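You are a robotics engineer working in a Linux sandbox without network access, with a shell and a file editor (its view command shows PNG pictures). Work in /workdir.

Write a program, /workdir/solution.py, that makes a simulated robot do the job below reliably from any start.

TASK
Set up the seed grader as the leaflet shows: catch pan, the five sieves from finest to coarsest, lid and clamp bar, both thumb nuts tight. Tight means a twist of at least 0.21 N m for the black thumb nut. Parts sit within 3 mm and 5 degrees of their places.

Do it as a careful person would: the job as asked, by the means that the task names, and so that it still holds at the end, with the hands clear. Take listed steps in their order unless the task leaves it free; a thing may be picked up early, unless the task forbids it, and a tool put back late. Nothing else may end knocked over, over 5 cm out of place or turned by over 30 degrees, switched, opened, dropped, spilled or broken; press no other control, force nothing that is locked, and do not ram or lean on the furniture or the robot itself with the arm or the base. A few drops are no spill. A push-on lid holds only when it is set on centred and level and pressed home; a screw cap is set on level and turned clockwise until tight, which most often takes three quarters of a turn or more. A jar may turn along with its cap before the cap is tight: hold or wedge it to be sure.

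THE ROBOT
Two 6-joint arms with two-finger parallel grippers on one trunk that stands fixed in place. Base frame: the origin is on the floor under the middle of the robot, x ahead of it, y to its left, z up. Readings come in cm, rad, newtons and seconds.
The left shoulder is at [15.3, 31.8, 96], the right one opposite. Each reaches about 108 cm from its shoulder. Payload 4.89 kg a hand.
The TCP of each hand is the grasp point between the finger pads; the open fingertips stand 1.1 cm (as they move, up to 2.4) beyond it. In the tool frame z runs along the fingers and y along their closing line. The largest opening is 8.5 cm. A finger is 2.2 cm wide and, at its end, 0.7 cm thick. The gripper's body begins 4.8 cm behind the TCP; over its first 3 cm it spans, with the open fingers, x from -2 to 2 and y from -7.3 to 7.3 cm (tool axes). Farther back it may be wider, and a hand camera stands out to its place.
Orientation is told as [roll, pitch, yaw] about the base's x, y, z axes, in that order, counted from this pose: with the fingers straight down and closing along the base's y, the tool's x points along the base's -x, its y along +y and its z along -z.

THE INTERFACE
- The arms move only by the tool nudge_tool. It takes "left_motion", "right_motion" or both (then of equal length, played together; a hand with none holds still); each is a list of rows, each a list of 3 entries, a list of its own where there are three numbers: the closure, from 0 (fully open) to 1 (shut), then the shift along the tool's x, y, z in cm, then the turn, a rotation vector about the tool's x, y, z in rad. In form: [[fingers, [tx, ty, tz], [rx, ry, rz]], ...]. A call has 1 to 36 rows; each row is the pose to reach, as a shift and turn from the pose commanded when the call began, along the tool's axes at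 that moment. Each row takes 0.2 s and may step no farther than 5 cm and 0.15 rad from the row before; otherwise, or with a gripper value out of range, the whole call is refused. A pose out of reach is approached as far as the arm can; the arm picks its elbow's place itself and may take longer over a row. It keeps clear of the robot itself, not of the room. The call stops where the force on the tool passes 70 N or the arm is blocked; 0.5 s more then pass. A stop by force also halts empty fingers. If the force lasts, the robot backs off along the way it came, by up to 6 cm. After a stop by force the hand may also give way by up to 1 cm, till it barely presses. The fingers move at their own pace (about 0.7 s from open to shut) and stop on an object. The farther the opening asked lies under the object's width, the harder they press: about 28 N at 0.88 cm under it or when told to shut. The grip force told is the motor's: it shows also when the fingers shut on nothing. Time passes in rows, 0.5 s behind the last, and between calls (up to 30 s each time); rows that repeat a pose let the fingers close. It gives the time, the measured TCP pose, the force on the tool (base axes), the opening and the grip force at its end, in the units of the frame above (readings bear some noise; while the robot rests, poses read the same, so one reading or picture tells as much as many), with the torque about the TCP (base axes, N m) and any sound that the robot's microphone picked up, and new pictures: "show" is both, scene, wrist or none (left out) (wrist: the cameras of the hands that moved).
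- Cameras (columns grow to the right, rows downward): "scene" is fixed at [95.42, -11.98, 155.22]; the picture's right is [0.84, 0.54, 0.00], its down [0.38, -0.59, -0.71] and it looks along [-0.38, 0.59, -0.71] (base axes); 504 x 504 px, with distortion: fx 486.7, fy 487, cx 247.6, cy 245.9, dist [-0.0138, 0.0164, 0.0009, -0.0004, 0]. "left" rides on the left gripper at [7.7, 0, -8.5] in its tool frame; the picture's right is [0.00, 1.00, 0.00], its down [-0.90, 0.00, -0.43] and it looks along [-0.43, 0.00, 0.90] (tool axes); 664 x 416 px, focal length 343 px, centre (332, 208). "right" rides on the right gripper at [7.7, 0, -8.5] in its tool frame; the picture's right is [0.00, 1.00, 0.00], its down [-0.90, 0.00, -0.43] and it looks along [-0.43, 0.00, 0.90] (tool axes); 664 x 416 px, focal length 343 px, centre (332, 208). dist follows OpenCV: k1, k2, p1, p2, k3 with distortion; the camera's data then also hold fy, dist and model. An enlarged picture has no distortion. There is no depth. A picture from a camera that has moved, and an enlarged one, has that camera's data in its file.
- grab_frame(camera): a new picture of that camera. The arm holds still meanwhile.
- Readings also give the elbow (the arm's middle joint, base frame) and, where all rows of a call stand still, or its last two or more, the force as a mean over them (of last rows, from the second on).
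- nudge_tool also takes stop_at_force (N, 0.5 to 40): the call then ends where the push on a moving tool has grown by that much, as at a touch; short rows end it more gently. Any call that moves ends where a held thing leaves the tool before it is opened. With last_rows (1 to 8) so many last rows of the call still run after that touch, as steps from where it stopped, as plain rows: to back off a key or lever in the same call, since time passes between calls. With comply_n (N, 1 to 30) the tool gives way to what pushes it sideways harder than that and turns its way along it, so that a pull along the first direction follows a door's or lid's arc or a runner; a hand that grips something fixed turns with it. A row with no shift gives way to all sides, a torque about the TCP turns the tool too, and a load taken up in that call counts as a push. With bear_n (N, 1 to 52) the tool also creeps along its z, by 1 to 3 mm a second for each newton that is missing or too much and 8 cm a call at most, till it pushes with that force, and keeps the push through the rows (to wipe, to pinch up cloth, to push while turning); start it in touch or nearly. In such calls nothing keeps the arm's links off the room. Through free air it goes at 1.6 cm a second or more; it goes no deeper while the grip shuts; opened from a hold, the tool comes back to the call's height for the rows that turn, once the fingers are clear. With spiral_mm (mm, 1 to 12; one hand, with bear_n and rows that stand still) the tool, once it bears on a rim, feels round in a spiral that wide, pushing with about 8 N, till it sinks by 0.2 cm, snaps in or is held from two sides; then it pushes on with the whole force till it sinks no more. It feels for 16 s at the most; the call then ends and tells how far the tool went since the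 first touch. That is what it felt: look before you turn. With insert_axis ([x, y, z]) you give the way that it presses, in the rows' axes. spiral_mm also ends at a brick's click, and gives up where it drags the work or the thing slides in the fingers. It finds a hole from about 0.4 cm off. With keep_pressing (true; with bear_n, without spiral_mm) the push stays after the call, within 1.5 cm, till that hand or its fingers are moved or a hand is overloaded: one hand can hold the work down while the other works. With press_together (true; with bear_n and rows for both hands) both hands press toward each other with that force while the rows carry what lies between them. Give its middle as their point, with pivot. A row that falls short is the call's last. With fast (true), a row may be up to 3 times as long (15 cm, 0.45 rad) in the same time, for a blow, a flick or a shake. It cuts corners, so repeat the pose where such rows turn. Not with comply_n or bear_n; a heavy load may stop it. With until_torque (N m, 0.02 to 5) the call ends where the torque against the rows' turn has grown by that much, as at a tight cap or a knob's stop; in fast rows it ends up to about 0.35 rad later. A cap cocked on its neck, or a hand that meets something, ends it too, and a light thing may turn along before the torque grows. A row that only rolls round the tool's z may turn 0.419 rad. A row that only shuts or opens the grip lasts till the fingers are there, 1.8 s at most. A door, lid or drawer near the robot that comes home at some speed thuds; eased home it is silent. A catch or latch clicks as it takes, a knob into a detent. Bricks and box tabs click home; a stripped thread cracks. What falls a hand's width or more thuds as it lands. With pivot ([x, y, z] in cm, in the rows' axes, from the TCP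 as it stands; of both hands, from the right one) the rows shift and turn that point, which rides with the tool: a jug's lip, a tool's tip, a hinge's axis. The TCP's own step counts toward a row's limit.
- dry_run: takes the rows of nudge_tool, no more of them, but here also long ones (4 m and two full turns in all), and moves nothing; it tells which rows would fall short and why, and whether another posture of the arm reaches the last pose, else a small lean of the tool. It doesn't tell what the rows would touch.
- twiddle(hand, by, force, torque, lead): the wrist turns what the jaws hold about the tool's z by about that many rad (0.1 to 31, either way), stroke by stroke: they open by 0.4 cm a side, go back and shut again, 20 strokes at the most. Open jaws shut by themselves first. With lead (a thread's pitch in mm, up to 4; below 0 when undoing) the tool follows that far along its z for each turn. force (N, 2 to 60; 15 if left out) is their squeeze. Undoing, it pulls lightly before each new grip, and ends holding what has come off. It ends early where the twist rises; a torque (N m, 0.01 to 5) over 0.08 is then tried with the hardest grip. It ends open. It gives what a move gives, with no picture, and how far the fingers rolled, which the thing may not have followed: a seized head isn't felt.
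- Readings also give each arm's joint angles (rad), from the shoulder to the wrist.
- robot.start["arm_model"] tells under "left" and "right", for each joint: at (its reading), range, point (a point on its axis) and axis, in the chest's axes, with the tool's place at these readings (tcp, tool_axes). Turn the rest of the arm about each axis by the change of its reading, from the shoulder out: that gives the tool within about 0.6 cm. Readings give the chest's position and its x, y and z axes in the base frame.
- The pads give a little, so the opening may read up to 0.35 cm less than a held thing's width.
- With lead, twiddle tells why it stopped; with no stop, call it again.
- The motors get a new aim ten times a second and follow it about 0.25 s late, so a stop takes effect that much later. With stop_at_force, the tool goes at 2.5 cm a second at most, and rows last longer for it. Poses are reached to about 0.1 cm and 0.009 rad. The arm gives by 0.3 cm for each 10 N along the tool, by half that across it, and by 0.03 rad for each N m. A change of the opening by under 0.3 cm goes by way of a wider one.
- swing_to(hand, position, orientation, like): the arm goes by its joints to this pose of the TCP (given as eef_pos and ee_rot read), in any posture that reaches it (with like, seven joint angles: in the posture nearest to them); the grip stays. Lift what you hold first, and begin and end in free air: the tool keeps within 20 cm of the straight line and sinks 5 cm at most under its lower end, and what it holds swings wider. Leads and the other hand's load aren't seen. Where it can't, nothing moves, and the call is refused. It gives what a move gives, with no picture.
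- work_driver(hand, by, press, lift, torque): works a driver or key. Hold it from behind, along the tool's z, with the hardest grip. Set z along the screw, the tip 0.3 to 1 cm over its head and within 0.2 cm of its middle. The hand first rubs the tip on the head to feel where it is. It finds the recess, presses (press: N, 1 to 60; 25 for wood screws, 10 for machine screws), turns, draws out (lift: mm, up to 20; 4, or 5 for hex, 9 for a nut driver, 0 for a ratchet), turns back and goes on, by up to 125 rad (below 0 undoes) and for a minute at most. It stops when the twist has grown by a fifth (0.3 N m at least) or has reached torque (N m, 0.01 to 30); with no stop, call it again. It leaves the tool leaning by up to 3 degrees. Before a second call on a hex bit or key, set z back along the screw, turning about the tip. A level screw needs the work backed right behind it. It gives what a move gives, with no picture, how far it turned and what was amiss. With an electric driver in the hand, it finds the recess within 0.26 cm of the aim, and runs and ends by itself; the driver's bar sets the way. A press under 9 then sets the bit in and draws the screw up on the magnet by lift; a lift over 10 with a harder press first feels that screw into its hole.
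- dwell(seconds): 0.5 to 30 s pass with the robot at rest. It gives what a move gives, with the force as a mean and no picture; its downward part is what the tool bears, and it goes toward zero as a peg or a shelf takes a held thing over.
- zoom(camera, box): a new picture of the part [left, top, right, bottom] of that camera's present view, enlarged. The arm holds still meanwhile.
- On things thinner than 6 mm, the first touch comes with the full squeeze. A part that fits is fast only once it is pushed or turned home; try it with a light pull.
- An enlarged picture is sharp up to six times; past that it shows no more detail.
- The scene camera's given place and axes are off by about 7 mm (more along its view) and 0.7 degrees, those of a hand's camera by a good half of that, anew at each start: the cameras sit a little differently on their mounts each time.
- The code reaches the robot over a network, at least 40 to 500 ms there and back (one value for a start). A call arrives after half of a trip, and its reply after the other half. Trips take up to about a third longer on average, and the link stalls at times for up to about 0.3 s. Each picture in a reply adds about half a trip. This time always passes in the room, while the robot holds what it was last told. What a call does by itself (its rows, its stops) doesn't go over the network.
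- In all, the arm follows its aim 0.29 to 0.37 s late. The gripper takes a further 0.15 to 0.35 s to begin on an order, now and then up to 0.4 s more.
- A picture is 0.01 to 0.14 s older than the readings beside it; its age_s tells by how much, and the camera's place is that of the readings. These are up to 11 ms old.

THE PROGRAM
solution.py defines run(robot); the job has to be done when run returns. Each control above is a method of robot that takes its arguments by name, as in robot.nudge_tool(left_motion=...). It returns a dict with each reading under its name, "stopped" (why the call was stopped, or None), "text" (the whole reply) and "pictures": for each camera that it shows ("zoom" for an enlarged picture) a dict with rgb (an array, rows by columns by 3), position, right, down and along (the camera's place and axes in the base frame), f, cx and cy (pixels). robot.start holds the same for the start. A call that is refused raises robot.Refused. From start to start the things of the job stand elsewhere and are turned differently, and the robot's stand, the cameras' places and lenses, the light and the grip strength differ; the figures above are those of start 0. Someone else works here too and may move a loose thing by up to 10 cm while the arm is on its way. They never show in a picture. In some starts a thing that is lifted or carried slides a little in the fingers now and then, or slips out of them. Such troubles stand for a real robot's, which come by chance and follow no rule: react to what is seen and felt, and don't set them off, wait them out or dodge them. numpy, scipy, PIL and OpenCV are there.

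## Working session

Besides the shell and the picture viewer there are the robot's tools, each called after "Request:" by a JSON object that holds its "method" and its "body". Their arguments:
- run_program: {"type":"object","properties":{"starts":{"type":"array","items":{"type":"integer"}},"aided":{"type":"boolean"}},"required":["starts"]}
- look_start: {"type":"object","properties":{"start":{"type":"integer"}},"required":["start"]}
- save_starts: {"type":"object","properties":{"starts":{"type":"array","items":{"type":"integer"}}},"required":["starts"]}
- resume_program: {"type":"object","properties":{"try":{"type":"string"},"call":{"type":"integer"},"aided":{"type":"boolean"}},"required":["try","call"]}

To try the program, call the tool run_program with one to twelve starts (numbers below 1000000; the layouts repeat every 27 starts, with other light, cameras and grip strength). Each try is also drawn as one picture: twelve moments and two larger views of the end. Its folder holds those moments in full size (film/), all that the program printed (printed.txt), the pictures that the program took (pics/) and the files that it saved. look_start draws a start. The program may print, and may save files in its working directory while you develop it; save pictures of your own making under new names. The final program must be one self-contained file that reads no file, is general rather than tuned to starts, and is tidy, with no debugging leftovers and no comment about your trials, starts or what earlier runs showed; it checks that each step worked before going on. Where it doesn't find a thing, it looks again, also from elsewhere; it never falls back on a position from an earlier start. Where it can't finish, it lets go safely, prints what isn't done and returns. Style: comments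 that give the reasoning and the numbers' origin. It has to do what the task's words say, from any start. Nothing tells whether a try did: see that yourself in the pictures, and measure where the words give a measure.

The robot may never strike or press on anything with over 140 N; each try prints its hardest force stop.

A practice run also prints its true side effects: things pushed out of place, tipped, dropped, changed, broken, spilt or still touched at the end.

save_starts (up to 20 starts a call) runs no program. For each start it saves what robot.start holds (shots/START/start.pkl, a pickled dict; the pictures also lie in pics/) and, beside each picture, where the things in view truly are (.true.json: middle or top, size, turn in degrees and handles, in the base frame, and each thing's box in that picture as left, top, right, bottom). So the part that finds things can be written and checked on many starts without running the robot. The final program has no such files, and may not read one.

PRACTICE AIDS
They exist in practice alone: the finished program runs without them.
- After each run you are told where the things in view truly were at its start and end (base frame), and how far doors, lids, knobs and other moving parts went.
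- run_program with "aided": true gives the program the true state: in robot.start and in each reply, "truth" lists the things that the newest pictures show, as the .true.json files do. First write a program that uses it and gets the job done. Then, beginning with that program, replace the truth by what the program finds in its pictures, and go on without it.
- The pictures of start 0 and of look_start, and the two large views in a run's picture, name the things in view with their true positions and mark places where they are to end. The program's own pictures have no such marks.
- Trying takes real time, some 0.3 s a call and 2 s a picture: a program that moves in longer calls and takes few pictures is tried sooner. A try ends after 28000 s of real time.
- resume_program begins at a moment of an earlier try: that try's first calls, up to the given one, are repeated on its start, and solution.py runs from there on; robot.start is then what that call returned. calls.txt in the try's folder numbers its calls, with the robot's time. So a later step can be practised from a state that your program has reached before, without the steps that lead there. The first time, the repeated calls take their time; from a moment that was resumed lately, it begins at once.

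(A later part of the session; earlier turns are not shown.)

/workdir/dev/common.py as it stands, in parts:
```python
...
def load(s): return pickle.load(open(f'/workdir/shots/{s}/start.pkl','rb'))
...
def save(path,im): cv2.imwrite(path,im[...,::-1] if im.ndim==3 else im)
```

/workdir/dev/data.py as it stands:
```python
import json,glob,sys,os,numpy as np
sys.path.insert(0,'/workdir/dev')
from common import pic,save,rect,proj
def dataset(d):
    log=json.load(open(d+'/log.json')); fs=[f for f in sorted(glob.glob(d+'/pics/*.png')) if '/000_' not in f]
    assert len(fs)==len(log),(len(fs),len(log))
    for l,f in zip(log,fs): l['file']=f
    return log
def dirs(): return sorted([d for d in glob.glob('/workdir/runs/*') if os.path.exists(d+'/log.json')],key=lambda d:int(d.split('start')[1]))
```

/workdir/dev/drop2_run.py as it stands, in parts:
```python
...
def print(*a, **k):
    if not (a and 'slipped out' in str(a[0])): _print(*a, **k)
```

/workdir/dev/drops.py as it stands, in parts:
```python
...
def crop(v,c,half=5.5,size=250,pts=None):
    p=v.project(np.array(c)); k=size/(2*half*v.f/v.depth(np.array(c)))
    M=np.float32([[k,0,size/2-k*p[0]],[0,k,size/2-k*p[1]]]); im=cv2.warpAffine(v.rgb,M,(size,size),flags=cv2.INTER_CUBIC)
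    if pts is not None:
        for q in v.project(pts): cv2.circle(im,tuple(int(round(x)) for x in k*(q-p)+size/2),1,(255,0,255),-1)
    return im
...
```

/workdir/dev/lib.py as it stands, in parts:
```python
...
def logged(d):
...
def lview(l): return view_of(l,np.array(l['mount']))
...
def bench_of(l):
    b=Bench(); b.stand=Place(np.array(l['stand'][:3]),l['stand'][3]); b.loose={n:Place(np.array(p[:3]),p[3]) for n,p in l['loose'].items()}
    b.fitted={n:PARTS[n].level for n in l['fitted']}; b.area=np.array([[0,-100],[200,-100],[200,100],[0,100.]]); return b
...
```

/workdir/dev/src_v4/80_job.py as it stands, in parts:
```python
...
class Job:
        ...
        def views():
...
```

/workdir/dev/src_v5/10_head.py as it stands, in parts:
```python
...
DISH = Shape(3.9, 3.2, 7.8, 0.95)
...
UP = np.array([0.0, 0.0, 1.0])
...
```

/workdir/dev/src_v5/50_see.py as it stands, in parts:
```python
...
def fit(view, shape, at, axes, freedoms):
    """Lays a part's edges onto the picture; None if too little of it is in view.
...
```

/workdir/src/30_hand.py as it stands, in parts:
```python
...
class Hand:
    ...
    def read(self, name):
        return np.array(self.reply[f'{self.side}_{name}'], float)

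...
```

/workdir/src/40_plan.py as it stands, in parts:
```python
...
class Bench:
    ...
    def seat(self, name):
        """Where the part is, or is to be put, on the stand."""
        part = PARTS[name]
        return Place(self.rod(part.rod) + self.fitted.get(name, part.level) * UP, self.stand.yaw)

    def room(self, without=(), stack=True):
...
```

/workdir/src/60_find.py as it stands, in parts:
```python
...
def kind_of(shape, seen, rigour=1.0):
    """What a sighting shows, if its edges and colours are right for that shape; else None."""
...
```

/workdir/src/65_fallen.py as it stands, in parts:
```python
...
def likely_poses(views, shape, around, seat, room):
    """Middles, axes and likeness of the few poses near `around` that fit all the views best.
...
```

```bash
cd /workdir && cat src/80_job.py; cat dev/debug.py
```

```text
# ------------------------------------------------------------------------------------------
# The job
# ------------------------------------------------------------------------------------------
TOUCH = 4.0                     # a push that tells of contact; the readings' noise is under 1 N
BUMP = 7.0                      # a push that ends a move on which nothing should be met
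SEATED = 0.28                   # a part that isn't home stands 0.6 cm or more too high
LEAD = 0.125 / (2 * np.pi)      # cm to the rad, of the rods' M8 thread
TIGHT = 0.21                    # N m, as the task asks
CHATTER = 0.06                  # N m by which the wrist's readings scatter on a tight nut
NOTCH = 0.05                    # rad between two readings: a rise of 0.04 N m
PATIENCE = 10                   # mishaps with one part before the job is given up


class Missing(Trouble):
    """A search of the whole bench has failed; that counts as several mishaps."""


def trial_offset(count, spacing, turnable):
    """A change of pose to feel for a hole: a sunflower spiral covers the ground evenly."""
    radius = spacing * np.sqrt(count)
    turn = turnable * min(radius, 0.12) / ROD_OFFSET * np.sin(1.7 * count)
    return np.append(radius * heading(2.4 * count), (0, 0, turn))


def axis_of_turn(before, after):
    """The point (x, y) about which the hand has swung from one pose to the other.

    A nut gripped off its middle leads the hand round its rod.  A short swing says little about
    that; the 0.3 then keeps the answer near the hand.
    """
    swing = np.exp(1j * (after[5] - before[5]))
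    arm = complex(*(after - before)[:2]) * np.conj(swing - 1) / (abs(swing - 1) ** 2 + 0.3)
    return after[:2] - ((arm * swing).real, (arm * swing).imag)


def surely_tight(twists):
    """Whether the mean of the last four twists tops what is asked by twice its own error."""
    return len(twists) >= 4 and np.mean(twists[-4:]) > TIGHT + CHATTER


class Job:
    def __init__(self, robot):
        self.robot = robot
        self.hands = {side: Hand(robot, side) for side in SIDES}
        self.bench = Bench()
        self.eyes = Eyes(robot, self.hands, self.bench)
        self.sides = []             # the hands whose cameras have been measured well
        self.lost = {}              # name: where to look for a part that has to be found anew
        self.taken_from = None      # the place of the part that was lifted last
        self.tight = set()          # the nuts that have been felt to be tight

    def travel(self, hand, goal):
        """Takes the hand to a pose: quickly in the open, with care near things.

        A load is looked at after each leg.  If it has slid, the way ends there with False.
        """
        room, tool = self.bench.room(), hand.balls()

        def clearance(poses):
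            return room.clearance(hand.side, poses, tool)

        def along_leg(corner):
            return clearance(np.vstack([hand.aim, between(hand.aim, corner, 0.7, 0.04)]))

        def toll(points):
            return self.bench.carrying_toll(shape_of(hand.load.name), points) if hand.load else 1.0

        goal = np.append(goal[:5], posture(hand.side, goal).yaw)
        length, direct = norm((goal - hand.aim) * POSE_WEIGHTS), along_leg(goal)
        if length < 0.3:
            corners = []
        elif length < 4 and direct.min() > 0.8 * min(direct[[0, -1]]):
            corners = [goal]
        else:
            leaving, arriving = way_out(clearance, hand.aim), way_out(clearance, goal)
            way = leaving and arriving and find_way(hand.side, clearance, leaving[-1],
                                                    arriving[-1], toll)
            if not way:
                raise Trouble(f'the {hand.side} hand finds no free way to {goal[:3].round(1)}')
            corners = leaving[1:] + way + arriving[-2::-1]
        for corner in corners:
            start = hand.aim
            if along_leg(corner).min() > FREE - 0.2:
                hand.glide(corner)
            elif hand.creep(corner, BUMP):
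                hand.creep(start, BUMP)
                raise Trouble(f'the {hand.side} hand touched something on its way')
            if hand.load and self.eyes.load_has_slid(hand):
                return False
        return True

    def park(self, sides=SIDES):
        for side in sides:
            if norm(self.hands[side].aim - parking(side)) > 1:
                self.travel(self.hands[side], parking(side))

    def use(self, side):
        """Gives that hand, with the other one out of its way."""
        self.park([other for other in SIDES if other != side])
        return self.hands[side]

    def views_of(self, side, target, distance, lowest, count):
        """Takes the hand from one viewpoint to the next, giving its view from each."""
        poses = viewpoints(self.bench.room(), side, target, distance, lowest, count)
        for pose in sorted(poses, key=lambda pose: abs(pose[5] - self.hands[side].aim[5])):
            self.travel(self.use(side), pose)
            yield self.eyes.view(side)

    def views_round(self, target, distance, lowest, count):
        """Views of a place from several sides, by the nearer hand and then by the other."""
        for side in sorted(self.sides, key=lambda side: norm(self.hands[side].aim[:3] - target)):
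            yield from self.views_of(side, target, distance, lowest, count)

    def survey(self):
        """Looks the bench over with all cameras, finds the things and measures the mounts.

        Views from far and near and from all sides tell a shifted camera from a turned one.  A
        hand that can't get near the stand lacks them, and is left out of the work.
        """
        bench, views, found = self.bench, [], []

        def look(more):
            count = len(views)
            for view in more:
                views.append(view)
                found.extend(identify(view))
            stands = best_agreed([seen for what, seen in found if what == 'stand'])
            if stands:
                bench.stand = place_of(stands[0])
            return len(views) - count

        self.park()
        middle = spot_in_view(self.eyes.view('scene'))[0]
        look(self.eyes.scene_views())
        self.sides, close_by = [], (21, ROD_TOP + 6, 3)
        middle = bench.stand.at if bench.stand else middle
        for side in sorted(SIDES, key=lambda side: norm(shoulder(side) - middle)):
            middle = bench.stand.at if bench.stand else middle
            if self.sides and not viewpoints(bench.room(), side, middle + 19 * UP, *close_by):
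                continue
            self.hands[side].fingers(FULL_GAP)
            ahead = unit(middle * (1, 1, 0))
            for way in (1, -1):
                target = middle - 8 * ahead + way * 18 * SIDES[side] * np.cross(UP, ahead)
                look(self.views_of(side, target, 48, ROD_TOP + 10, 1))
            if bench.stand and look(self.views_of(side, bench.stand.at + 19 * UP, *close_by)):
                self.sides.append(side)
        if not self.sides or 'stand' not in dict(found):
            raise Trouble('the stand is nowhere to be seen within reach')
        self.eyes.take_stock(views, found)

    def look_again(self):
        """Looks what has become of the things after a mishap."""
        self.park()
        for view in self.eyes.scene_views():
            self.eyes.notice(view)
        for name in list(self.lost):
            self.recover(name)
        if self.bench.fitted:
            self.inspect(list(self.bench.fitted)[-1])

    def search(self, name):
        """Looks for a part where it was last, then all round the stand; gives middle and axes.

        A single picture is only a hint, since it can't tell whether the part is upside down.
        """
        bench = self.bench
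        targets = [self.lost[name], *(bench.stand.at + 22 * heading(np.arange(8) * np.pi / 4)),
                   *(bench.stand.at + 42 * heading(np.arange(12) * np.pi / 6))]
        targets[1:] = [target for target in targets[1:] if bench.inset(target) > -15]
        hints = []
        while targets:
            hint = bench.loose.pop(name, None)
            if hint and all(norm(hint.at - old) > 4 for old in hints):
                hints.append(hint.at)
                targets.insert(0, hint.at)
            target = np.append(targets.pop(0)[:2], TABLE)
            views = list(islice(self.views_round(target + 3 * UP, 32, ROD_TOP + 5, 3), 3))
            found = views and locate(views, name, target, bench)
            if found:
                return found
            for view in views:
                self.eyes.notice(view)
        raise Missing(f'the {name} is nowhere to be seen')

    def recover(self, name):
        """Finds a lost part and, if it has tipped over, sets it upright on the bench."""
        bench, shape = self.bench, shape_of(name)
        for _ in range(5):
            middle, axes = self.search(name)
            # It is entered as an upright part that reaches as high.
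            at = self.lost[name] = middle + (half_height(shape, axes) - shape.height) * UP
            bench.loose[name] = Place(at, bearing(axes[:, 0]))
            if axes[2, 2] > 0.9 and at[2] < TABLE + 0.55:
                bench.loose[name] = Place(np.append(at[:2], TABLE), bearing(axes[:, 0]))
            elif axes[2, 2] > 0.9 and norm(at - bench.seat(name).at) < 0.45:    # it fell home
                bench.fitted[name] = PARTS[name].level
                del bench.loose[name]
            else:
                self.set_upright(name, middle, axes)
                continue
            del self.lost[name]
            return
        raise Trouble(f'the {name} does not come to stand upright')

    def set_upright(self, name, middle, axes):
        """Takes a part that has tipped over and puts it down, turned up as far as can be."""
        side, pose, shape = self.bench.plan_righting(name, middle, axes, self.sides)
        hand, above = self.use(side), shifted(pose, clear_lift(name, axes) * UP)
        self.travel(hand, above)
        pose[5] = above[5] = hand.aim[5]
        if self.shut_on(hand, shape, pose):
            # The pads have squared it up, and left it tilted about their closing line.
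            lean = np.arctan2(axes[:, 2] @ heading(pose[5]), axes[2, 2])
            axes = Rotation.from_euler('yz', (lean, pose[5])).as_matrix()
            hand.note_load(name, middle - shape_of(name).height / 2 * axes[:, 2], axes)
        self.lift(hand, name, above)
        self.put_back(hand)

    def approach(self, name, relay_cost):
        """Brings a hand over the part, once more if it finds that the part has been moved."""
        bench, place = self.bench, self.bench.stand
        for _ in range(6):
            if name not in bench.loose:
                break
            grip, spot = bench.plan(name, self.sides, relay_cost)
            hand, place = self.use(grip.side), bench.loose[name]
            site = bench.site_for(name, spot)
            pose = bench.site_on_bench(name, place).pose(grip, site.pose(grip, hand.aim[5])[5])
            self.travel(hand, shifted(pose, LOOK_LIFT * UP))
            hand.fingers(open_gap(site.shape))
            if name not in self.eyes.notice(self.eyes.view(hand.side)):
                del bench.loose[name]
            elif norm(bench.loose[name].at - place.at) < 0.7:
                pose = bench.site_on_bench(name, bench.loose[name]).pose(grip, pose[5])
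                self.travel(hand, shifted(pose, LOOK_LIFT * UP))
                return grip, spot, pose
        self.lost[name] = place.at
        raise Trouble(f'the {name} is not in sight')

    def shut_on(self, hand, shape, pose):
        """Lowers the open fingers round a part and shuts them; tells whether they have it.

        A sieve leaves them only 0.35 cm a side, so they stop twice for the aim to be trimmed.
        """
        hand.fingers(open_gap(shape))
        stops = hand.aim + np.outer((0.2, 0.45, 1), pose - hand.aim)
        if any(hand.creep(stop, TOUCH) for stop in stops):
            return False
        hand.fingers(shape.width - SQUEEZE)
        return abs(hand.gap - shape.width) < 0.35

    def lift(self, hand, name, above):
        """Rises with the part, or with open fingers if they haven't got it."""
        if hand.load:
            self.taken_from = self.bench.loose.pop(name)
        else:
            hand.fingers(hand.gap + SPARE_GAP)
            self.lost[name] = self.bench.loose[name].at
        if hand.creep(above, BUMP):
            raise Trouble(f'the hand caught on something as it rose from the {name}\'s place')
        if not hand.load:
            raise Trouble(f'the fingers did not get round the {name}')

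    def grasp(self, hand, name, pose):
        if self.shut_on(hand, shape_of(name), pose):
            self.eyes.take_in_hand(hand, name, self.bench.loose[name])
        self.lift(hand, name, shifted(pose, LOOK_LIFT * UP))

    def drag(self, hand, name, pose, spot):
        """Takes the part to the spot just above the bench; the next look shows if it came along.

        The canted pads tip it, which brings its edge 0.3 cm down.
        """
        end = shifted(pose, spot.at - self.bench.loose[name].at)
        held = self.shut_on(hand, shape_of(name), pose) and not any(
            hand.creep(shifted(corner, 0.6 * UP), BUMP) for corner in (pose, end))
        if held:
            hand.creep(shifted(end, 0.3 * UP), TOUCH)
        hand.fingers(open_gap(shape_of(name)))
        hand.creep(shifted(hand.aim, LOOK_LIFT * UP), BUMP)
        if not held:
            raise Trouble(f'the {name} could not be drawn into the open')

    def set_down(self, hand, site):
        """Carries the load to its site and lets it go there, once it has gone all the way down."""
        name, shape = hand.load.name, site.shape
        for _ in range(10):
            self.eyes.load_has_slid(hand)
            grip = hand.grip()
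            # With over a third of their hold gone, the pads aren't trusted for more than a step.
            if (grip.height - grip_height(shape, grip.pitch) > 0.36 * (shape.height - shape.low)
                    and norm((hand.aim[:3] - site.place.at)[:2]) > 7):
                break
            home = hand.bringing(site.place.at, site.pose(grip, hand.aim[5])[5])
            if (self.travel(hand, shifted(home, site.lifts[1] * UP))
                    and self.feel_home(hand, home, site.depth)):
                return self.let_go(hand)
        raise Trouble(f'the {name} has slid too far in the fingers')

    def feel_home(self, hand, home, depth):
        """Lowers the load to `home`, where it sits `depth` deep in a rim or on a rod.

        The bar's holes leave less play than the arm's error, so where the load stands up, it is
        lifted a little and tried close by.  Rubbing it about would drag the stand along.  If it
        has slid in the fingers meanwhile, it is taken up again, and the answer is False.
        """
        name, start = hand.load.name, hand.aim
        middle, spacing, count = home, 0.075, 0
        hand.creep(shifted(home, (depth + HOVER / 2) * UP), TOUCH, 0.25)
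        for _ in range(90):
            hand.creep_to_height(home[2] - 0.4, TOUCH, 0.12)
            height = hand.pose[2] - home[2]
            if abs(height) < SEATED:
                return True
            if self.eyes.load_has_slid(hand):
                hand.creep_to_height(start[2], 2 * BUMP)
                return False
            if not 0 < height < depth + 0.4:
                break
            count = count % 20 + 1
            if height < depth - 0.4:    # it has gone in part of the way: go on finely from here
                middle, spacing, count, depth = hand.aim, 0.025, 1, height
            trial = middle + trial_offset(count, spacing, shape_of(name) is BAR)
            trial[2] = hand.aim[2] + 0.3
            hand.creep(trial, TOUCH, 0.12)
            # Where the rods push back, the middle lies that way, by as much as the arm gives.
            middle = middle + (*0.02 * hand.read('force')[:2], 0, 0, 0, 0.03 * hand.twist())
            hand.ease()
        hand.creep_to_height(start[2], 2 * BUMP)
        raise Trouble(f'the {name} stops {height:.1f} cm above its place')

    def let_go(self, hand):
        width, hand.load = hand.load.width, None
        hand.ease()
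        hand.fingers(width + SPARE_GAP)

    def put_back(self, hand):
        """Puts the load on the bench close by, to be looked at and taken anew."""
        name, bench = hand.load.name, self.bench
        sites = [bench.site_on_bench(name, spot, 12)
                 for spot in (self.taken_from, *bench.free_spots(name)) if spot.at[2] == TABLE]
        for most in (1.3, 1.05, 0.85, 0.65, 0.45):      # the more it leans, the lower the arm comes
            grip = hand.landing(most)
            merit = {site: min(site.rate([grip])[0], 0.8) for site in sites}
            if max(merit.values(), default=0) > 0:
                break
        else:
            raise Trouble(f'there is no room to put the {name} down')
        site = max(sites, key=lambda site: merit[site] - 0.01 * norm(site.place.at - hand.aim[:3]))
        for _ in range(10):
            pose = site.pose(hand.landing(most), hand.aim[5])
            if self.travel(hand, shifted(pose, 2 * HOVER * UP)):
                hand.creep_to_height(pose[2] - HOVER, TOUCH, 0.15)
                self.let_go(hand)
                bench.loose[name], self.lost[name] = site.place, site.place.at
                hand.creep_to_height(pose[2] + LOOK_LIFT, BUMP)
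                return
        raise Trouble(f'the {name} keeps sliding in the fingers')

    def inspect(self, name):
        """Looks whether a part is on its seat; if not, it has to be sought."""
        bench, seat = self.bench, self.bench.seat(name)
        views = self.views_round(np.append(bench.stand.at[:2], seat.at[2]), 21, ROD_TOP + 6, 4)
        if not any(self.eyes.shows_seated(view, name) for view in views):
            if bench.fitted[name] == PARTS[name].level:     # else it is a nut on its thread
                bench.loose[name], self.lost[name] = seat, seat.at
                del bench.fitted[name]
            raise Trouble(f'the {name} does not show on its seat')

    def fit_part(self, name):
        """Takes a part to its seat, by way of spots on the bench if it has to be held anew."""
        bench = self.bench
        for relay_cost in (0.25, 0.6, 1.0, 2.0):
            grip, spot, pose = self.approach(name, relay_cost)
            hand = self.hands[grip.side]
            if grip.cant:
                self.drag(hand, name, pose, spot)
            else:
                self.grasp(hand, name, pose)
                self.set_down(hand, bench.site_for(name, spot))
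            if spot is None:
                bench.fitted[name] = PARTS[name].level
                return self.inspect(name)
            bench.loose[name] = spot
        raise Trouble(f'no grip on the {name} suits its seat')

    def tighten(self, name):
        """Runs a nut down its thread, stroke by stroke, till the wrist feels that it is tight.

        The hand has to lean to reach the rods, so it can't just roll: it swings round the rod.
        """
        bench, site = self.bench, self.bench.site_on_stand(name)
        grips = grips_for(NUT, self.sides)
        grip = grips[site.rate(grips).argmax()]
        hand, (start, angle) = self.use(grip.side), site.stroke(grip)
        above, twists = shifted(start, site.lifts[1] * UP), []
        self.travel(hand, above)
        hand.fingers(open_gap(NUT))
        while not surely_tight(twists):
            if bench.fitted[name] < NUT_HOME - 0.35 or len(twists) > 40:
                raise Trouble(f'the {name} does not get tight')
            if not hand.creep(start, BUMP, 0.2, 0.12):
                hand.fingers(0)
            if abs(hand.gap - NUT.width) > 0.35:
                hand.fingers(open_gap(NUT))
                hand.creep_to_height(above[2], 2 * BUMP)
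                raise Trouble(f'the fingers did not get round the {name}')
            hand.ease()
            # 0.06 cm down is a push of 2 N, which makes the thread take.
            held, begin = hand.pose, np.append(hand.aim[:2], start[2:]) - (0, 0, 0.06, 0, 0, 0)
            end = begin - (0, 0, LEAD * angle, 0, 0, angle)
            stiff = hand.play(between(begin, end, 1, 0.1), until_torque=0.25)
            sunk, axis = LEAD * (held[5] - hand.pose[5]), axis_of_turn(held, hand.pose)
            bench.fitted[name] -= sunk
            start = np.array([*axis, start[2] - sunk, *start[3:]])
            # The twist builds up over half a radian.  It is read at rest, where it fades, so the
            # readings err low.  The pads slip on the lobes by 0.7 N m, which spares the thread.
            while stiff and hand.aim[5] > end[5] + 3 * NOTCH and not surely_tight(twists):
                hand.play([hand.aim - (0, 0, 0, 0, 0, NOTCH)] * 3)
                twists.append(hand.twist())
            if surely_tight(twists):        # and a little more, for good measure
                hand.play([hand.aim - (0, 0, 0, 0, 0, count * NOTCH) for count in (1, 2, 2)])
            hand.fingers(open_gap(NUT))
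        if bench.fitted[name] > NUT_HOME + SEATED:
            raise Trouble(f'the {name} jams before it is down on the bar')
        self.tight.add(name)
        self.inspect(name)

    def steps_left(self):
        return ([(self.fit_part, name) for name in PARTS if name not in self.bench.fitted]
                + [(self.tighten, name) for name in NUTS if name not in self.tight])

    def work(self):
        """Goes through the steps.  After a mishap the bench is looked over afresh."""
        for side, hand in self.hands.items():
            hand.glide(parking(side))
        mishaps = 0
        while self.steps_left() and mishaps < PATIENCE:
            try:
                for hand in self.hands.values():
                    if hand.load:
                        self.put_back(hand)
                if not self.eyes.mounts or (mishaps == 3 and not self.bench.fitted):
                    self.survey()
                elif mishaps:
                    self.look_again()
                step, name = self.steps_left()[0]
                step(name)
                mishaps = 0
            except (Trouble, self.robot.Refused) as trouble:
                print(f'Mishap: {trouble}.')
                mishaps += 4 if isinstance(trouble, Missing) else 1
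                if isinstance(trouble, Slip):
                    self.lost[trouble.name] = trouble.at

    def leave(self):
        """Stands down whatever is still held, clears the hands and says how far the job got."""
        for side, hand in self.hands.items():
            try:
                if hand.load:
                    self.put_back(hand)
                self.park([side])
            except (Trouble, self.robot.Refused) as trouble:
                print(f'Mishap: {trouble}.')
                with suppress(Trouble):
                    if hand.load:
                        hand.creep_to_height(TABLE, TOUCH)
                        self.let_go(hand)
                hand.creep_to_height(parking(side)[2], BUMP)
        for step, name in self.steps_left():
            print(f'Not done: the {name} is not {"tight" if step == self.tighten else "in place"}.')
        if not self.steps_left():
            print('The grader is set up and both nuts are tight.')


def run(robot):
    job = Job(robot)
    try:
        job.work()
    finally:
        job.leave()


# ---- development wrapper ----
import time, json, traceback, functools
np.set_printoptions(precision=2, suppress=True, linewidth=200)
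_L = open('dbg.txt', 'w'); _T = {}; _J = [None]; _S = []
def _p(*a): print(_J[0].robot._n - 1, *a, file=_L, flush=True)
def _wrap(cls, name, after):
    f = getattr(cls, name)
    def g(self, *a, **k):
        r = f(self, *a, **k); after(self, r, *a, **k); return r
    setattr(cls, name, g)
def _play(h, r, poses, **o):
    l = h.reply
    extra = [x for x in l['text'].split('\n') if x and not x.startswith(('left_', 'right_', 'chest', 'time_s', 'left joints', 'right joints', 'stop', 'hardest'))]
    _p('   ', h.side[0], 't', l['time_s'], len(poses), h.pose, 'e', (h.pose - h.aim)[:3], 'F', h.read('force'), 'T', h.read('wrist_torque'), 'g', h.gap, o or '', (r or '')[:110], extra or '')
_op = Hand.play
def _play2(h, poses, **o):
    try: return _op(h, poses, **o)
    finally: _play(h, h.reply['stopped'], poses, **o)
Hand.play = _play2
_V = []
def _view(e, v, camera, box=None):
    _V.append(dict(truth=_T.get('last'), n=e.robot._n - 1, cam=camera, zoom=bool(box), poses={k: h.pose.tolist() for k, h in e.hands.items()}, gaps={k: h.gap for k, h in e.hands.items()},
                   mount=e.mounts.get(camera, np.zeros(6)).tolist(), load={k: h.load and [h.load.name, h.load.at.tolist(), h.load.axes.tolist()] for k, h in e.hands.items()},
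                   stand=e.bench.stand and [*e.bench.stand.at, e.bench.stand.yaw], fitted=list(e.bench.fitted), loose={n: [*p.at, p.yaw] for n, p in e.bench.loose.items()}))
    json.dump(_V, open('views.json', 'w'), default=float)
_wrap(Eyes, 'view', _view)
def _stock(e, r, views, found):
    b = e.bench
    _p('STOCK', len(views), 'stand', b.stand.at, np.degrees(b.stand.yaw).round(2), {k: np.append(m[:3], np.degrees(m[3:])) for k, m in e.mounts.items()})
    _p('   ', {n: p.at[:2] for n, p in b.loose.items()}); _p('    leaflet', [(c, a[:, 0], np.array(h)) for c, a, h in b.tall])
    _S.append('stock %d %s %.1f' % (len(b.loose), b.stand.at[:2], np.degrees(b.stand.yaw)))
_wrap(Eyes, 'take_stock', _stock)
_wrap(Eyes, 'notice', lambda e, r, v: _p('notice', {n: e.bench.loose[n].at[:2] for n in r}))
def _true(name, near):
    c = [t for t in _T['last'] if kind(name) in t['name'] and ('lid' in t['name']) == (name == 'lid')]
    return min(c, key=lambda t: norm(np.array(t['centre']) - near)) if c else None
_om = Eyes.load_has_slid
def _ml(e, h):
    a, A = h.load_at(h.pose); _F.clear()
    try: r = _om(e, h); return r
    finally:
        b, B = h.load_at(h.pose); Y = turned(h.aim[5] * UP); t = _true(h.load.name, b)
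        if norm(a - b) > 1e-6: _S.append('slid%.2f' % norm(a - b))
        _p('LOAD', h.load.name, (b - a) @ Y, np.degrees(Rotation.from_matrix(B @ A.T).as_rotvec() @ Y)[1].round(1), 'sup', np.array([f.support if f else -1 for f in _F]), 'TRUE-est', t and ((np.array(t['centre']) - b - B[:, 2] * shape_of(h.load.name).height / 2) @ Y, t['tilt']))
Eyes.load_has_slid = _ml
_F = []; _ofit = fit
def fit(*a):
    r = _ofit(*a); _F.append(r); del _F[:-30]; return r
_wrap(Eyes, 'take_in_hand', lambda e, r, h, n, p: _p('TAKE', n, bool(h.load), _F[-1] and (_F[-1].at - p.at, round(_F[-1].support, 2))))
_oseat = Eyes.shows_seated
def _seat(e, v, n):
    b = e.bench; old = b.stand; _F.clear(); r = _oseat(e, v, n)
    t = _true(n, b.seat(n).at); ts = _true('stand', b.stand.at)
    if b.stand is not old: _S.append('stand%.2f/%.0f' % (norm(b.stand.at - old.at), np.degrees(wrap(b.stand.yaw - old.yaw))))
    if not r: _S.append('?')
    _p('SEAT', n, r, _F[0] and _F[0].at - b.seat(n).at, np.array([f.support if f else -1 for f in _F]), 'true', t and np.array(t['centre']) - b.seat(n).at - shape_of(n).height / 2 * UP, t and t['tilt'],
       'stand', (b.stand.at - old.at)[:2], np.degrees(wrap(b.stand.yaw - old.yaw)).round(1), 'true-now', ts and (np.array(ts['centre'][:2]) - b.stand.at[:2], round(wrap(ts['yaw'] - np.degrees(b.stand.yaw), 180), 1)))
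    return r
Eyes.shows_seated = _seat
_ofh = Job.feel_home
def _fh(j, h, home, depth):
    n0, name = j.robot._n, h.load.name
    try: return _ofh(j, h, home, depth)
    finally:
        _p('HOME', name, depth, j.robot._n - n0, h.pose - home)
        if j.robot._n - n0 > 2: _S.append('(%d)' % (j.robot._n - n0))
Job.feel_home = _fh
_ost = surely_tight
def surely_tight(t): _T['tw'] = t; return _ost(t)
_ot = Job.tighten
def _ti(j, name):
    _p('TIGHTEN', name)
    try: _ot(j, name)
    finally: _S.append('T%.2f/%d' % (j.bench.fitted.get(name, 0), len(_T.get('tw', [])))); _p('TWISTS', np.array(_T.get('tw', [])))
Job.tighten = _ti
def _plan(b, r, name, *a):
    _p('PLAN', name, r[0].side, round(np.degrees(r[0].pitch)), r[0].offset, r[0].cant, r[1]); _S.append('%s:%s%d%s' % (name[:3], r[0].side[0], round(np.degrees(r[0].pitch)), '~' if r[0].cant else '*' if r[1] else ''))
_wrap(Bench, 'plan', _plan)
_olo = locate
def locate(views, name, around, bench):
    r = _olo(views, name, around, bench); t = _true(name, r[0] if r else around)
    tl = r and round(np.degrees(np.arccos(r[1][2, 2].clip(-1, 1))))
    _p('LOCATE', name, around, r and r[0], tl, 'true', t and (t['centre'], t['tilt']))
    _S.append('<%s/%s>' % (tl, t and t['tilt']) if r else '.'); return r
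_wrap(Bench, 'plan_righting', lambda b, r, *a: _p('RIGHT', r[0], r[1]))
_oi = Job.__init__
def _init(j, robot): _J[0] = j; _oi(j, robot)
Job.__init__ = _init
def _tr(t, *a): t.args = a; _p('TROUBLE', *a); _S.append('!')
Trouble.__init__ = _tr
_run = run
def run(robot):
    for nm in ('grab_frame', 'zoom'):
        def g(f=getattr(robot, nm), **k):
            r = f(**k); _T['last'] = [{q: t.get(q) for q in ('name', 'centre', 'yaw', 'tilt', 'foot_top_z')} for t in r.get('truth', [])]; return r
        setattr(robot, nm, g)
    try: _run(robot)
    except Exception: _p(traceback.format_exc()); print(traceback.format_exc()[-150:])
    print(*_S, '| fitted', len(_J[0].bench.fitted), 'cpu', round(time.process_time()), 'MB', __import__('resource').getrusage(0).ru_maxrss // 1024)
```

```bash
cd /workdir && grep -n "LOCATE\|TROUBLE\|RIGHT" runs/038_start0/dbg.txt | tail -20; echo; grep -n "LOCATE\|TROUBLE\|RIGHT" runs/039_start12/dbg.txt | tail -30; cat dev/lib.py; cat dev/drops.py; cat dev/tf.sh; cat dev/t_fall.py
```

```text
30:36 LOCATE red sieve [49.41 56.51 74.  ] [49.23 56.69 75.36] 4 true ([49.3, 56.5, 75.6], 0)
34:42 LOCATE green sieve [65.3 63.  74. ] [65.03 63.1  82.57] 5 true ([65.2, 63.0, 82.6], 0)
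35:42 RIGHT left [65.07 63.08 83.52  0.    0.   -0.28]
61:71 LOCATE green sieve [56.41 49.51 74.  ] [56.5  49.59 75.22] 2 true ([56.5, 49.5, 75.6], 0)
65:77 LOCATE clamp bar [69.3 51.7 74. ] [69.22 51.82 77.34] 18 true ([69.3, 51.7, 77.4], 164)
66:77 RIGHT left [68.87 51.9  79.52  0.   -0.26 -0.29]
88:102 LOCATE clamp bar [67.41 34.51 74.  ] [67.32 34.54 74.6 ] 0 true ([67.4, 34.5, 74.6], 180)
92:108 LOCATE first nut [73.9 68.7 74. ] None None true ([73.9, 68.7, 75.8], 134)
98:113 LOCATE first nut [73.9 68.7 74. ] None None true ([73.9, 68.7, 75.8], 134)
105:119 LOCATE first nut [87.34 62.96 74.  ] [73.73 68.78 75.67] 137 true ([73.9, 68.7, 75.8], 134)
106:119 TROUBLE no hand can get at the fallen first nut
110:125 LOCATE first nut [73.73 68.78 74.  ] None None true ([73.9, 68.7, 75.8], 134)
116:130 LOCATE first nut [73.73 68.78 74.  ] None None true ([73.9, 68.7, 75.8], 134)
123:136 LOCATE first nut [87.34 62.96 74.  ] [73.72 68.8  75.5 ] 141 true ([73.9, 68.7, 75.8], 134)
124:136 TROUBLE no hand can get at the fallen first nut
128:142 LOCATE first nut [73.72 68.8  74.  ] None None true ([73.9, 68.7, 75.8], 134)
134:147 LOCATE first nut [73.72 68.8  74.  ] None None true ([73.9, 68.7, 75.8], 134)
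141:153 LOCATE first nut [87.34 62.96 74.  ] [73.8  68.74 75.71] 139 true ([73.9, 68.7, 75.8], 134)
142:153 TROUBLE no hand can get at the fallen first nut
146:159 LOCATE blue sieve [55.74 69.93 74.  ] [55.61 69.83 75.34] 1 true ([55.7, 69.8, 75.6], 180)

8:12 LOCATE clamp bar [75.1 55.4 74. ] [81.25 53.3  74.6 ] 3 true None
12:18 LOCATE orange sieve [67.8 59.7 74. ] [67.87 59.83 85.3 ] 1 true None
13:18 RIGHT left [67.87 59.83 86.25  0.    0.    1.28]
38:46 LOCATE orange sieve [49.64 64.8  74.  ] [49.64 64.95 75.62] 1 true None
42:52 LOCATE green sieve [67.9 59.8 74. ] [67.94 59.91 82.57] 3 true None
43:52 RIGHT left [67.91 59.9  83.53  0.    0.   -0.25]
71:84 LOCATE green sieve [70.64 44.8  74.  ] [70.51 44.91 75.42] 1 true None
75:90 LOCATE catch pan [76.6 61.7 74. ] [77.34 62.47 75.6 ] 1 true None
79:96 LOCATE blue sieve [67.9 59.8 74. ] [67.92 59.92 79.88] 5 true None
80:96 RIGHT left [67.92 59.87 80.83  0.    0.    1.26]
104:123 LOCATE blue sieve [55.64 72.8  74.  ] [55.57 72.78 75.59] 1 true None
108:129 LOCATE lid [62.5 53.1 74. ] [62.45 53.1  78.06] 166 true None
109:129 RIGHT left [62.01 52.91 78.98  0.   -0.79  0.4 ]
130:152 LOCATE lid [61.64 45.8  74.  ] [59.78 41.6  75.38] 1 true None
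134:158 LOCATE yellow sieve [55.7 53.  74. ] [55.6  53.07 75.81] 180 true None
135:158 RIGHT left [55.46 52.76 75.9   0.   -0.79  1.16]
153:179 LOCATE yellow sieve [53.64 52.8  74.  ] [54.32 54.2  75.58] 0 true None
import os; os.environ['OMP_NUM_THREADS']=os.environ['OPENBLAS_NUM_THREADS']='1'
import sys; sys.path.insert(0,'/workdir/dev')
from data import *
import time,pickle
exec(''.join(open(f).read() for f in sorted(glob.glob('/workdir/src/*.py'))))
def body_of(poses,gaps):
    out=[]
    for k in SIDES:
        c,r=robot_balls(k,np.array(poses[k]),gripper_balls(round(min(gaps[k],8.5),1))); out.append(np.column_stack([c[0],r]))
    return np.vstack(out)
def view_of(l,mount=np.zeros(6)): return View(l['cam'],pic(l['file']),body_of(l['poses'],l['gaps']),mount)
def things(T):
    out={}
    for t in sorted(T,key=lambda t:t['centre'][1]):
        n=t['name']; p=Place(np.array([*t['centre'][:2],TABLE]),np.radians(t['yaw']))
        if 'lid' in n: n='lid'
        if 'nut' in n: n='second nut' if 'first nut' in out else 'first nut'
        if 'stand' in n: n='stand'
        if n in PARTS or n=='stand': out[n]=p
    return out
def shp(n): return STAND if n=='stand' else PARTS[n].shape
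def draw(view,sights,k=2):
    im=cv2.resize(view.rgb.astype(np.uint8),None,fx=k,fy=k,interpolation=cv2.INTER_CUBIC)
    for n,s in sights:
        for p in s.pixels: cv2.circle(im,tuple(int(round(x)) for x in (p+.5)*k-.5),1,(255,0,255),-1)
        cv2.putText(im,'%s %.2f'%(n[:6],s.support),tuple(int(x*k) for x in view.project(s.at)),0,0.5,(0,255,255),2)
    return im
def logged(d):
    L=json.load(open(d+'/views.json'))
    fs=sorted([f for f in glob.glob(d+'/pics/*.png') if '/000_' not in f],key=lambda f:int(os.path.basename(f).split('_')[0]))
    if len(fs)!=len(L): print('count',d,len(fs),len(L)); L=L[:len(fs)]
    for l,f in zip(L,fs):
        l['file']=f; l['d']=d
        ld=l['load'].get(l['cam']); l['held']=None
        if ld:
            p=np.array(l['poses'][l['cam']]); l['held']=(ld[0],p[:3]+tool_axes(p)@ld[1],tool_axes(p)@np.array(ld[2]),p)
    return L
def lview(l): return view_of(l,np.array(l['mount']))
def overlay(view,shape,at,axes,k=1,im=None,col=(255,0,255)):
    if im is None: im=cv2.resize(view.rgb.astype(np.uint8),None,fx=k,fy=k,interpolation=cv2.INTER_CUBIC)
    for p in trace(view,shape,at,axes)[1]: cv2.circle(im,tuple(int(round(x)) for x in (p+.5)*k-.5),1,col,-1)
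    return im
np.set_printoptions(precision=2,suppress=True,linewidth=200)
def bench_of(l):
    b=Bench(); b.stand=Place(np.array(l['stand'][:3]),l['stand'][3]); b.loose={n:Place(np.array(p[:3]),p[3]) for n,p in l['loose'].items()}
    b.fitted={n:PARTS[n].level for n in l['fitted']}; b.area=np.array([[0,-100],[200,-100],[200,100],[0,100.]]); return b
def tool_of(l):
    ld=l['load'][l['cam']]; sh=shp(ld[0]); return np.vstack([gripper_balls(sh.width),part_balls(sh,np.array(ld[1]),np.array(ld[2]))])
def true_bench(s):
    T={}
    for f in glob.glob(f'/workdir/shots/{s}/pics/*.true.json'):
        j=json.load(open(f))
        for t in (j if isinstance(j,list) else j['things']): T[(t['name'],tuple(t['centre']))]=t
    P=things(list(T.values())); b=Bench(); b.stand=P.pop('stand'); b.loose=P; return b
exec(open('/workdir/dev/lib.py').read())
def cases():
    out=[]
    for d in sorted(glob.glob('/workdir/runs/029_*')):
        L=logged(d)
        for x in json.load(open(d+'/drops.json')):
            t=x['truth']
            if not t or t['centre'][2]<70: continue
            x['L']=[l for l in L if x['n'][0]<=l['n']<x['n'][1]]; x['d']=d; x['id']=d.split('start')[1]+':'+x['name'][:3]
            out.append(x)
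    return out
def crop(v,c,half=5.5,size=250,pts=None):
    p=v.project(np.array(c)); k=size/(2*half*v.f/v.depth(np.array(c)))
    M=np.float32([[k,0,size/2-k*p[0]],[0,k,size/2-k*p[1]]]); im=cv2.warpAffine(v.rgb,M,(size,size),flags=cv2.INTER_CUBIC)
    if pts is not None:
        for q in v.project(pts): cv2.circle(im,tuple(int(round(x)) for x in k*(q-p)+size/2),1,(255,0,255),-1)
    return im
if __name__=='__main__':
    C={x['id']:x for x in cases()}; rows=[]
    for i in sys.argv[1:]:
        x=C[i]; r=[crop(lview(l),x['truth']['centre'],shp(x['name']).radius*1.45,190) for l in x['L']]
        while len(r)<4: r.append(r[0]*0)
        cv2.putText(r[0],i,(2,14),0,0.5,(0,255,255),2); rows.append(np.hstack(r))
    if len(rows)%2: rows.append(rows[0]*0)
    save('/tmp/a.png',np.vstack([np.hstack(rows[i:i+2]) for i in range(0,len(rows),2)]))
python3 dev/t_fall.py h=0 m=2 "$@" > /tmp/o1 2>&1 & python3 dev/t_fall.py h=1 m=2 "$@" > /tmp/o2 2>&1; wait; cat /tmp/o1 /tmp/o2 | sed 's/np.float..//g' | sort -k2,2 -k1,1
exec(open('/workdir/dev/drops.py').read().split("if __name__")[0])
exec(open('/workdir/dev/leaf2.py').read().split("if __name")[0].split('\n',1)[1])
PAR=dict(c=1,s0=0.2,n=80,k=20)
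ids=[a for a in sys.argv[1:] if ':' in a]; PAR.update({a.split('=')[0]:eval(a.split('=')[1]) for a in sys.argv[1:] if '=' in a})
rows=[]
C=cases()
for x in C[PAR.get('h',0)::PAR.get('m',1)]:
    if ids and x['id'] not in ids: continue
    L=x['L']; L=[L[0],L[1],L[-1]] if len(L)>3 else L
    V=[lview(l) for l in L]; b=bench_of(L[0]); sh=shp(x['name']); T=x['truth']; c=np.array(T['centre'])
    if sh is BAR: T['tilt']=min(T['tilt'],180-T['tilt'])
    if norm((c-x['at'])[:2])>22: continue
    others=[]
    for l in L:
        for t in l['truth']:
            if norm(np.array(t['centre'])-c)>0.3 and any(k in t['name'] for k in('sieve','pan','clamp bar','thumb nut')) and t not in others: others.append(t)
    b.loose={}; b.fitted={}; room=b.room(); room.add_box(*find_leaflet(survey_views(x['d'])[1]))
    for t in others:
        if 'bar' not in t['name']: room.add_cylinder(t['centre'],1.6 if 'nut' in t['name'] else 3.9,t['foot_top_z'][1],t['foot_top_z'][0])
    for v in V:
        for t in others if PAR.get('hide') else []:
            n='lid' if 'lid' in t['name'] else 'first nut' if 'nut' in t['name'] else t['name']; s=shp(n)
            if 5<t['tilt']<175 and s is not BAR: v.hide([balls(t['centre'],s.radius)])
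            else: v.hide([part_balls(s,np.array(t['centre'])-s.height/2*UP,turned(np.radians(t['yaw'])*UP))])
    seat=b.stand.at*(1,1,0)+UP*(BASE_TOP+2.6*len(x['fitted'])); b.seat=lambda n: Place(seat,0); b.room=lambda w: room
    t0=time.time(); r=locate(V,x['name'],np.append(x['at'][:2],TABLE),b)
    if r is None: print(x['id'],'NONE',T['tilt'],c[2]); continue
    tl=np.degrees(np.arccos(r[1][2,2].clip(-1,1)))
    print(x['id'],'ok' if norm(r[0]-c)<0.6 and abs(tl-T['tilt'])<15 else 'BAD','%.2f'%norm(r[0]-c),T['tilt'],round(tl),'top %.2f'%(r[0][2]+half_height(sh,r[1])-c[2]-sh.height/2) if T['tilt']==0 else '',flush=True)
```

```bash
cd /workdir && cat > dev/t_flip.py <<'EOF'
exec(open('/workdir/dev/drops.py').read().split("if __name__")[0])
L=logged('runs/038_start0')
Ls=[l for l in L if 153<l['n']<=159]
V=[lview(l) for l in Ls]; b=bench_of(Ls[0]); c=np.array([55.7,69.8,75.6])
print(len(V), b.loose)
save('/tmp/a.png',np.hstack([crop(v,c,6,330) for v in V]))
name='blue sieve'; shape=DISH; room=b.room([name])
for middle,axes,merit in zip(*likely_poses(V,shape,np.array([55.74,69.93,74]),b.seat(name).at,room)):
    at = middle - shape.height / 2 * axes[:, 2]
    fits = list(filter(None, (fit(view, shape, at, axes, np.eye(2, 6) / 10) for view in V)))
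    print(middle,round(np.degrees(np.arccos(axes[2,2].clip(-1,1)))),round(merit,2),[(round(s.support,2),kind_of(shape,s,0.5)) for s in fits])
axes=np.diag([1,-1,-1.]); at=c+1.6*UP
print([(round(s.support,2),kind_of(shape,s,0.5)) for s in (fit(view, shape, at, axes, np.eye(2, 6) / 3) for view in V)])
EOF
python3 dev/t_flip.py
```

```text
count runs/038_start0 62 60
3 {'yellow sieve': Place(at=array([75.22, 57.53, 74.  ]), yaw=-1.7802358370342162), 'orange sieve': Place(at=array([54.92, 87.35, 74.  ]), yaw=-2.3736477827122884), 'lid': Place(at=array([73.24, 47.  , 74.  ]), yaw=0.0), 'second nut': Place(at=array([63.18, 75.83, 74.  ]), yaw=-1.7104226669544431), 'red sieve': Place(at=array([49.16, 56.58, 74.  ]), yaw=-1.9182044608533182), 'green sieve': Place(at=array([56.42, 49.53, 74.  ]), yaw=-1.320993300557421), 'clamp bar': Place(at=array([67.32, 34.54, 74.  ]), yaw=0.020154061022824857), 'first nut': Place(at=array([73.8 , 68.74, 75.58]), yaw=0.5082758180879775)}
[75.2  58.18 78.01] 53 0.43 [(np.float64(0.41), 'yellow sieve'), (np.float64(0.53), 'yellow sieve'), (np.float64(0.13), None)]
[55.66 69.81 75.29] 3 0.41 [(np.float64(0.54), 'blue sieve')]
[55.62 69.81 75.55] 178 0.41 [(np.float64(0.56), 'catch pan')]
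[75.35 58.23 78.35] 71 0.4 [(np.float64(0.25), 'yellow sieve'), (np.float64(0.36), 'yellow sieve'), (np.float64(0.11), None)]
[75.47 58.24 78.18] 126 0.4 [(np.float64(0.35), 'catch pan'), (np.float64(0.38), 'yellow sieve'), (np.float64(0.13), None)]
[76.02 58.6  77.91] 10 0.39 [(np.float64(0.24), 'yellow sieve'), (np.float64(0.51), 'yellow sieve'), (np.float64(0.04), None)]
[75.52 58.3  77.92] 142 0.39 [(np.float64(0.25), 'yellow sieve'), (np.float64(0.41), 'yellow sieve'), (np.float64(0.12), None)]
[75.92 58.49 78.15] 170 0.39 [(np.float64(0.28), 'yellow sieve'), (np.float64(0.47), 'yellow sieve'), (np.float64(0.06), None)]
[75.2  58.01 77.9 ] 130 0.39 [(np.float64(0.4), 'catch pan'), (np.float64(0.41), 'catch pan'), (np.float64(0.24), 'catch pan')]
[75.54 58.68 78.59] 71 0.37 [(np.float64(0.2), None), (np.float64(0.35), 'yellow sieve'), (np.float64(0.09), None)]
[54.85 70.27 76.29] 19 0.36 [(np.float64(0.45), 'catch pan')]
[75.75 58.14 77.91] 63 0.35 [(np.float64(0.15), None), (np.float64(0.3), 'yellow sieve'), (np.float64(0.26), 'catch pan')]
[76.04 59.02 78.7 ] 165 0.35 [(np.float64(0.19), None), (np.float64(0.39), 'yellow sieve'), (np.float64(0.02), None)]
[76.2  59.21 78.12] 18 0.35 [(np.float64(0.21), 'yellow sieve'), (np.float64(0.41), 'yellow sieve'), (np.float64(-0.01), None)]Traceback (most recent call last):
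  File "/workdir/dev/t_flip.py", line 13, in <module>
    print([(round(s.support,2),kind_of(shape,s,0.5)) for s in (fit(view, shape, at, axes, np.eye(2, 6) / 3) for view in V)])
                  ^^^^^^^^^
AttributeError: 'NoneType' object has no attribute 'support'
```

View /tmp/a.png

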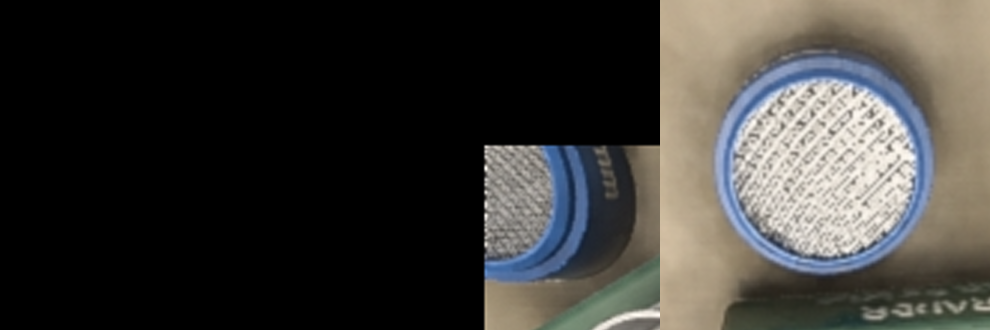

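```bash
cd /workdir && ls runs/038_start0/pics/*.png | xargs -n1 basename | tr '\n' ' '; python3 -c "
import json
print([(l['n'],l['cam']) for l in json.load(open('runs/038_start0/views.json'))])"; cat runs/038_start0/printed.txt | tail -5; tail -5 runs/038_start0/calls.txt
```

```text
323_left.png 324_scene.png 330_left.png 332_left.png 336_left.png 346_left.png 348_left.png 350_left.png 356_left.png 358_left.png 361_left.png 363_left.png 366_left.png 368_left.png 378_left.png 380_left.png 382_left.png 384_left.png 386_left.png 388_left.png 393_left.png 395_left.png 399_left.png 401_left.png 403_left.png 405_left.png 417_left.png 419_left.png 421_left.png 426_left.png 428_left.png 431_left.png 434_left.png 436_left.png 438_left.png 439_left.png 441_left.png 443_left.png 446_left.png 448_left.png 450_left.png 452_left.png 454_left.png 456_left.png 457_left.png 460_left.png 462_left.png 464_left.png 466_left.png 468_left.png 470_left.png 472_left.png 474_left.png 475_left.png 478_left.png 480_left.png 482_left.png 484_left.png 486_left.png 488_left.png 490_left.png 493_left.png [(7, 'left'), (9, 'left'), (12, 'left'), (22, 'left'), (24, 'left'), (26, 'left'), (31, 'left'), (33, 'left'), (36, 'left'), (38, 'left'), (40, 'left'), (42, 'left'), (51, 'left'), (53, 'left'), (55, 'left'), (57, 'left'), (59, 'left'), (61, 'left'), (66, 'left'), (68, 'left'), (71, 'left'), (73, 'left'), (75, 'left'), (77, 'left'), (88, 'left'), (90, 'left'), (92, 'left'), (97, 'left'), (99, 'left'), (102, 'left'), (104, 'left'), (106, 'left'), (108, 'left'), (109, 'left'), (111, 'left'), (113, 'left'), (115, 'left'), (117, 'left'), (119, 'left'), (121, 'left'), (123, 'left'), (125, 'left'), (126, 'left'), (128, 'left'), (130, 'left'), (132, 'left'), (134, 'left'), (136, 'left'), (138, 'left'), (140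, 'left'), (142, 'left'), (143, 'left'), (145, 'left'), (147, 'left'), (149, 'left'), (151, 'left'), (153, 'left'), (155, 'left'), (157, 'left'), (159, 'left')]
no hand can get at the fallen first nut
no hand can get at the fallen first nut
no hand can get at the fallen first nut
The grader is set up and both nuts are tight.
blu=180 gre=0 red=0 cla=164 fir=133 red <1/0> <4/0> gre <5/0> slid0.33 <2/0> cla <18/164> slid0.13 <0/180> fir . . <137/134> ! . . <141/134> ! . . <139/134> ! blu <1/180> | fitted 1 cpu 134 MB 256
435 1168.2 s nudge_tool
436 1168.5 s grab_frame
437 1174.4 s nudge_tool
438 1174.7 s grab_frame
439 1187.4 s nudge_tool
```

```bash
cd /workdir && python3 - <<'EOF'
s=open('dev/lib.py').read()
s=s.replace("print('count',d,len(fs),len(L)); L=L[:len(fs)]","print('count',d,len(fs),len(L)); L=L[:len(fs)]; fs=fs[-len(L):]")
open('dev/lib.py','w').write(s)
EOF
python3 dev/t_flip.py | sed 's/np.float64//g'
```

```text
count runs/038_start0 62 60
3 {'yellow sieve': Place(at=array([75.22, 57.53, 74.  ]), yaw=-1.7802358370342162), 'orange sieve': Place(at=array([54.92, 87.35, 74.  ]), yaw=-2.3736477827122884), 'lid': Place(at=array([73.24, 47.  , 74.  ]), yaw=0.0), 'second nut': Place(at=array([63.18, 75.83, 74.  ]), yaw=-1.7104226669544431), 'red sieve': Place(at=array([49.16, 56.58, 74.  ]), yaw=-1.9182044608533182), 'green sieve': Place(at=array([56.42, 49.53, 74.  ]), yaw=-1.320993300557421), 'clamp bar': Place(at=array([67.32, 34.54, 74.  ]), yaw=0.020154061022824857), 'first nut': Place(at=array([73.8 , 68.74, 75.58]), yaw=0.5082758180879775)}
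[55.62 69.88 75.44] 1 0.88 [((0.56), 'blue sieve'), ((0.58), 'blue sieve'), ((0.58), 'blue sieve')]
[55.62 69.85 75.69] 179 0.88 [((0.57), 'catch pan'), ((0.62), 'blue sieve'), ((0.61), 'catch pan')]
[55.6  70.03 77.06] 152 0.67 [((0.38), 'catch pan'), ((0.31), 'blue sieve'), ((0.33), 'blue sieve')]
[55.8  69.97 77.04] 34 0.63 [((0.45), 'catch pan'), ((0.28), 'blue sieve'), ((0.32), 'catch pan')]
[55.71 69.83 77.31] 145 0.62 [((0.31), 'catch pan'), ((0.3), 'catch pan'), ((0.42), 'catch pan')]
[55.32 70.11 77.11] 38 0.62 [((0.27), 'catch pan'), ((0.24), 'catch pan'), ((0.47), 'catch pan')]
[55.24 69.75 77.05] 28 0.62 [((0.38), 'catch pan'), ((0.36), 'catch pan'), ((0.31), 'catch pan')]
[55.63 69.92 77.47] 146 0.61 [((0.4), 'catch pan'), ((0.33), 'catch pan'), ((0.3), 'blue sieve')]
[55.39 69.84 77.78] 149 0.57 [((0.35), 'catch pan'), ((0.29), 'blue sieve'), ((0.24), 'catch pan')]
[54.88 69.53 77.75] 36 0.57 [((0.31), 'catch pan'), ((0.29), 'catch pan'), ((0.24), 'catch pan')]
[49.19 56.67 77.92] 52 0.53 [((0.26), 'orange sieve'), ((0.41), 'red sieve'), ((0.39), 'orange sieve')]
[49.31 56.6  77.99] 53 0.52 [((0.28), 'catch pan'), ((0.41), 'red sieve'), ((0.46), 'orange sieve')]
[49.63 56.74 77.92] 128 0.51 [((0.21), None), ((0.4), 'catch pan'), ((0.29), 'catch pan')]
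[49.02 56.81 77.9 ] 62 0.51 [((0.42), 'orange sieve'), ((0.46), 'red sieve'), ((0.28), 'catch pan')]
[((0.57), 'catch pan'), ((0.65), 'blue sieve'), ((0.59), 'catch pan')]
```

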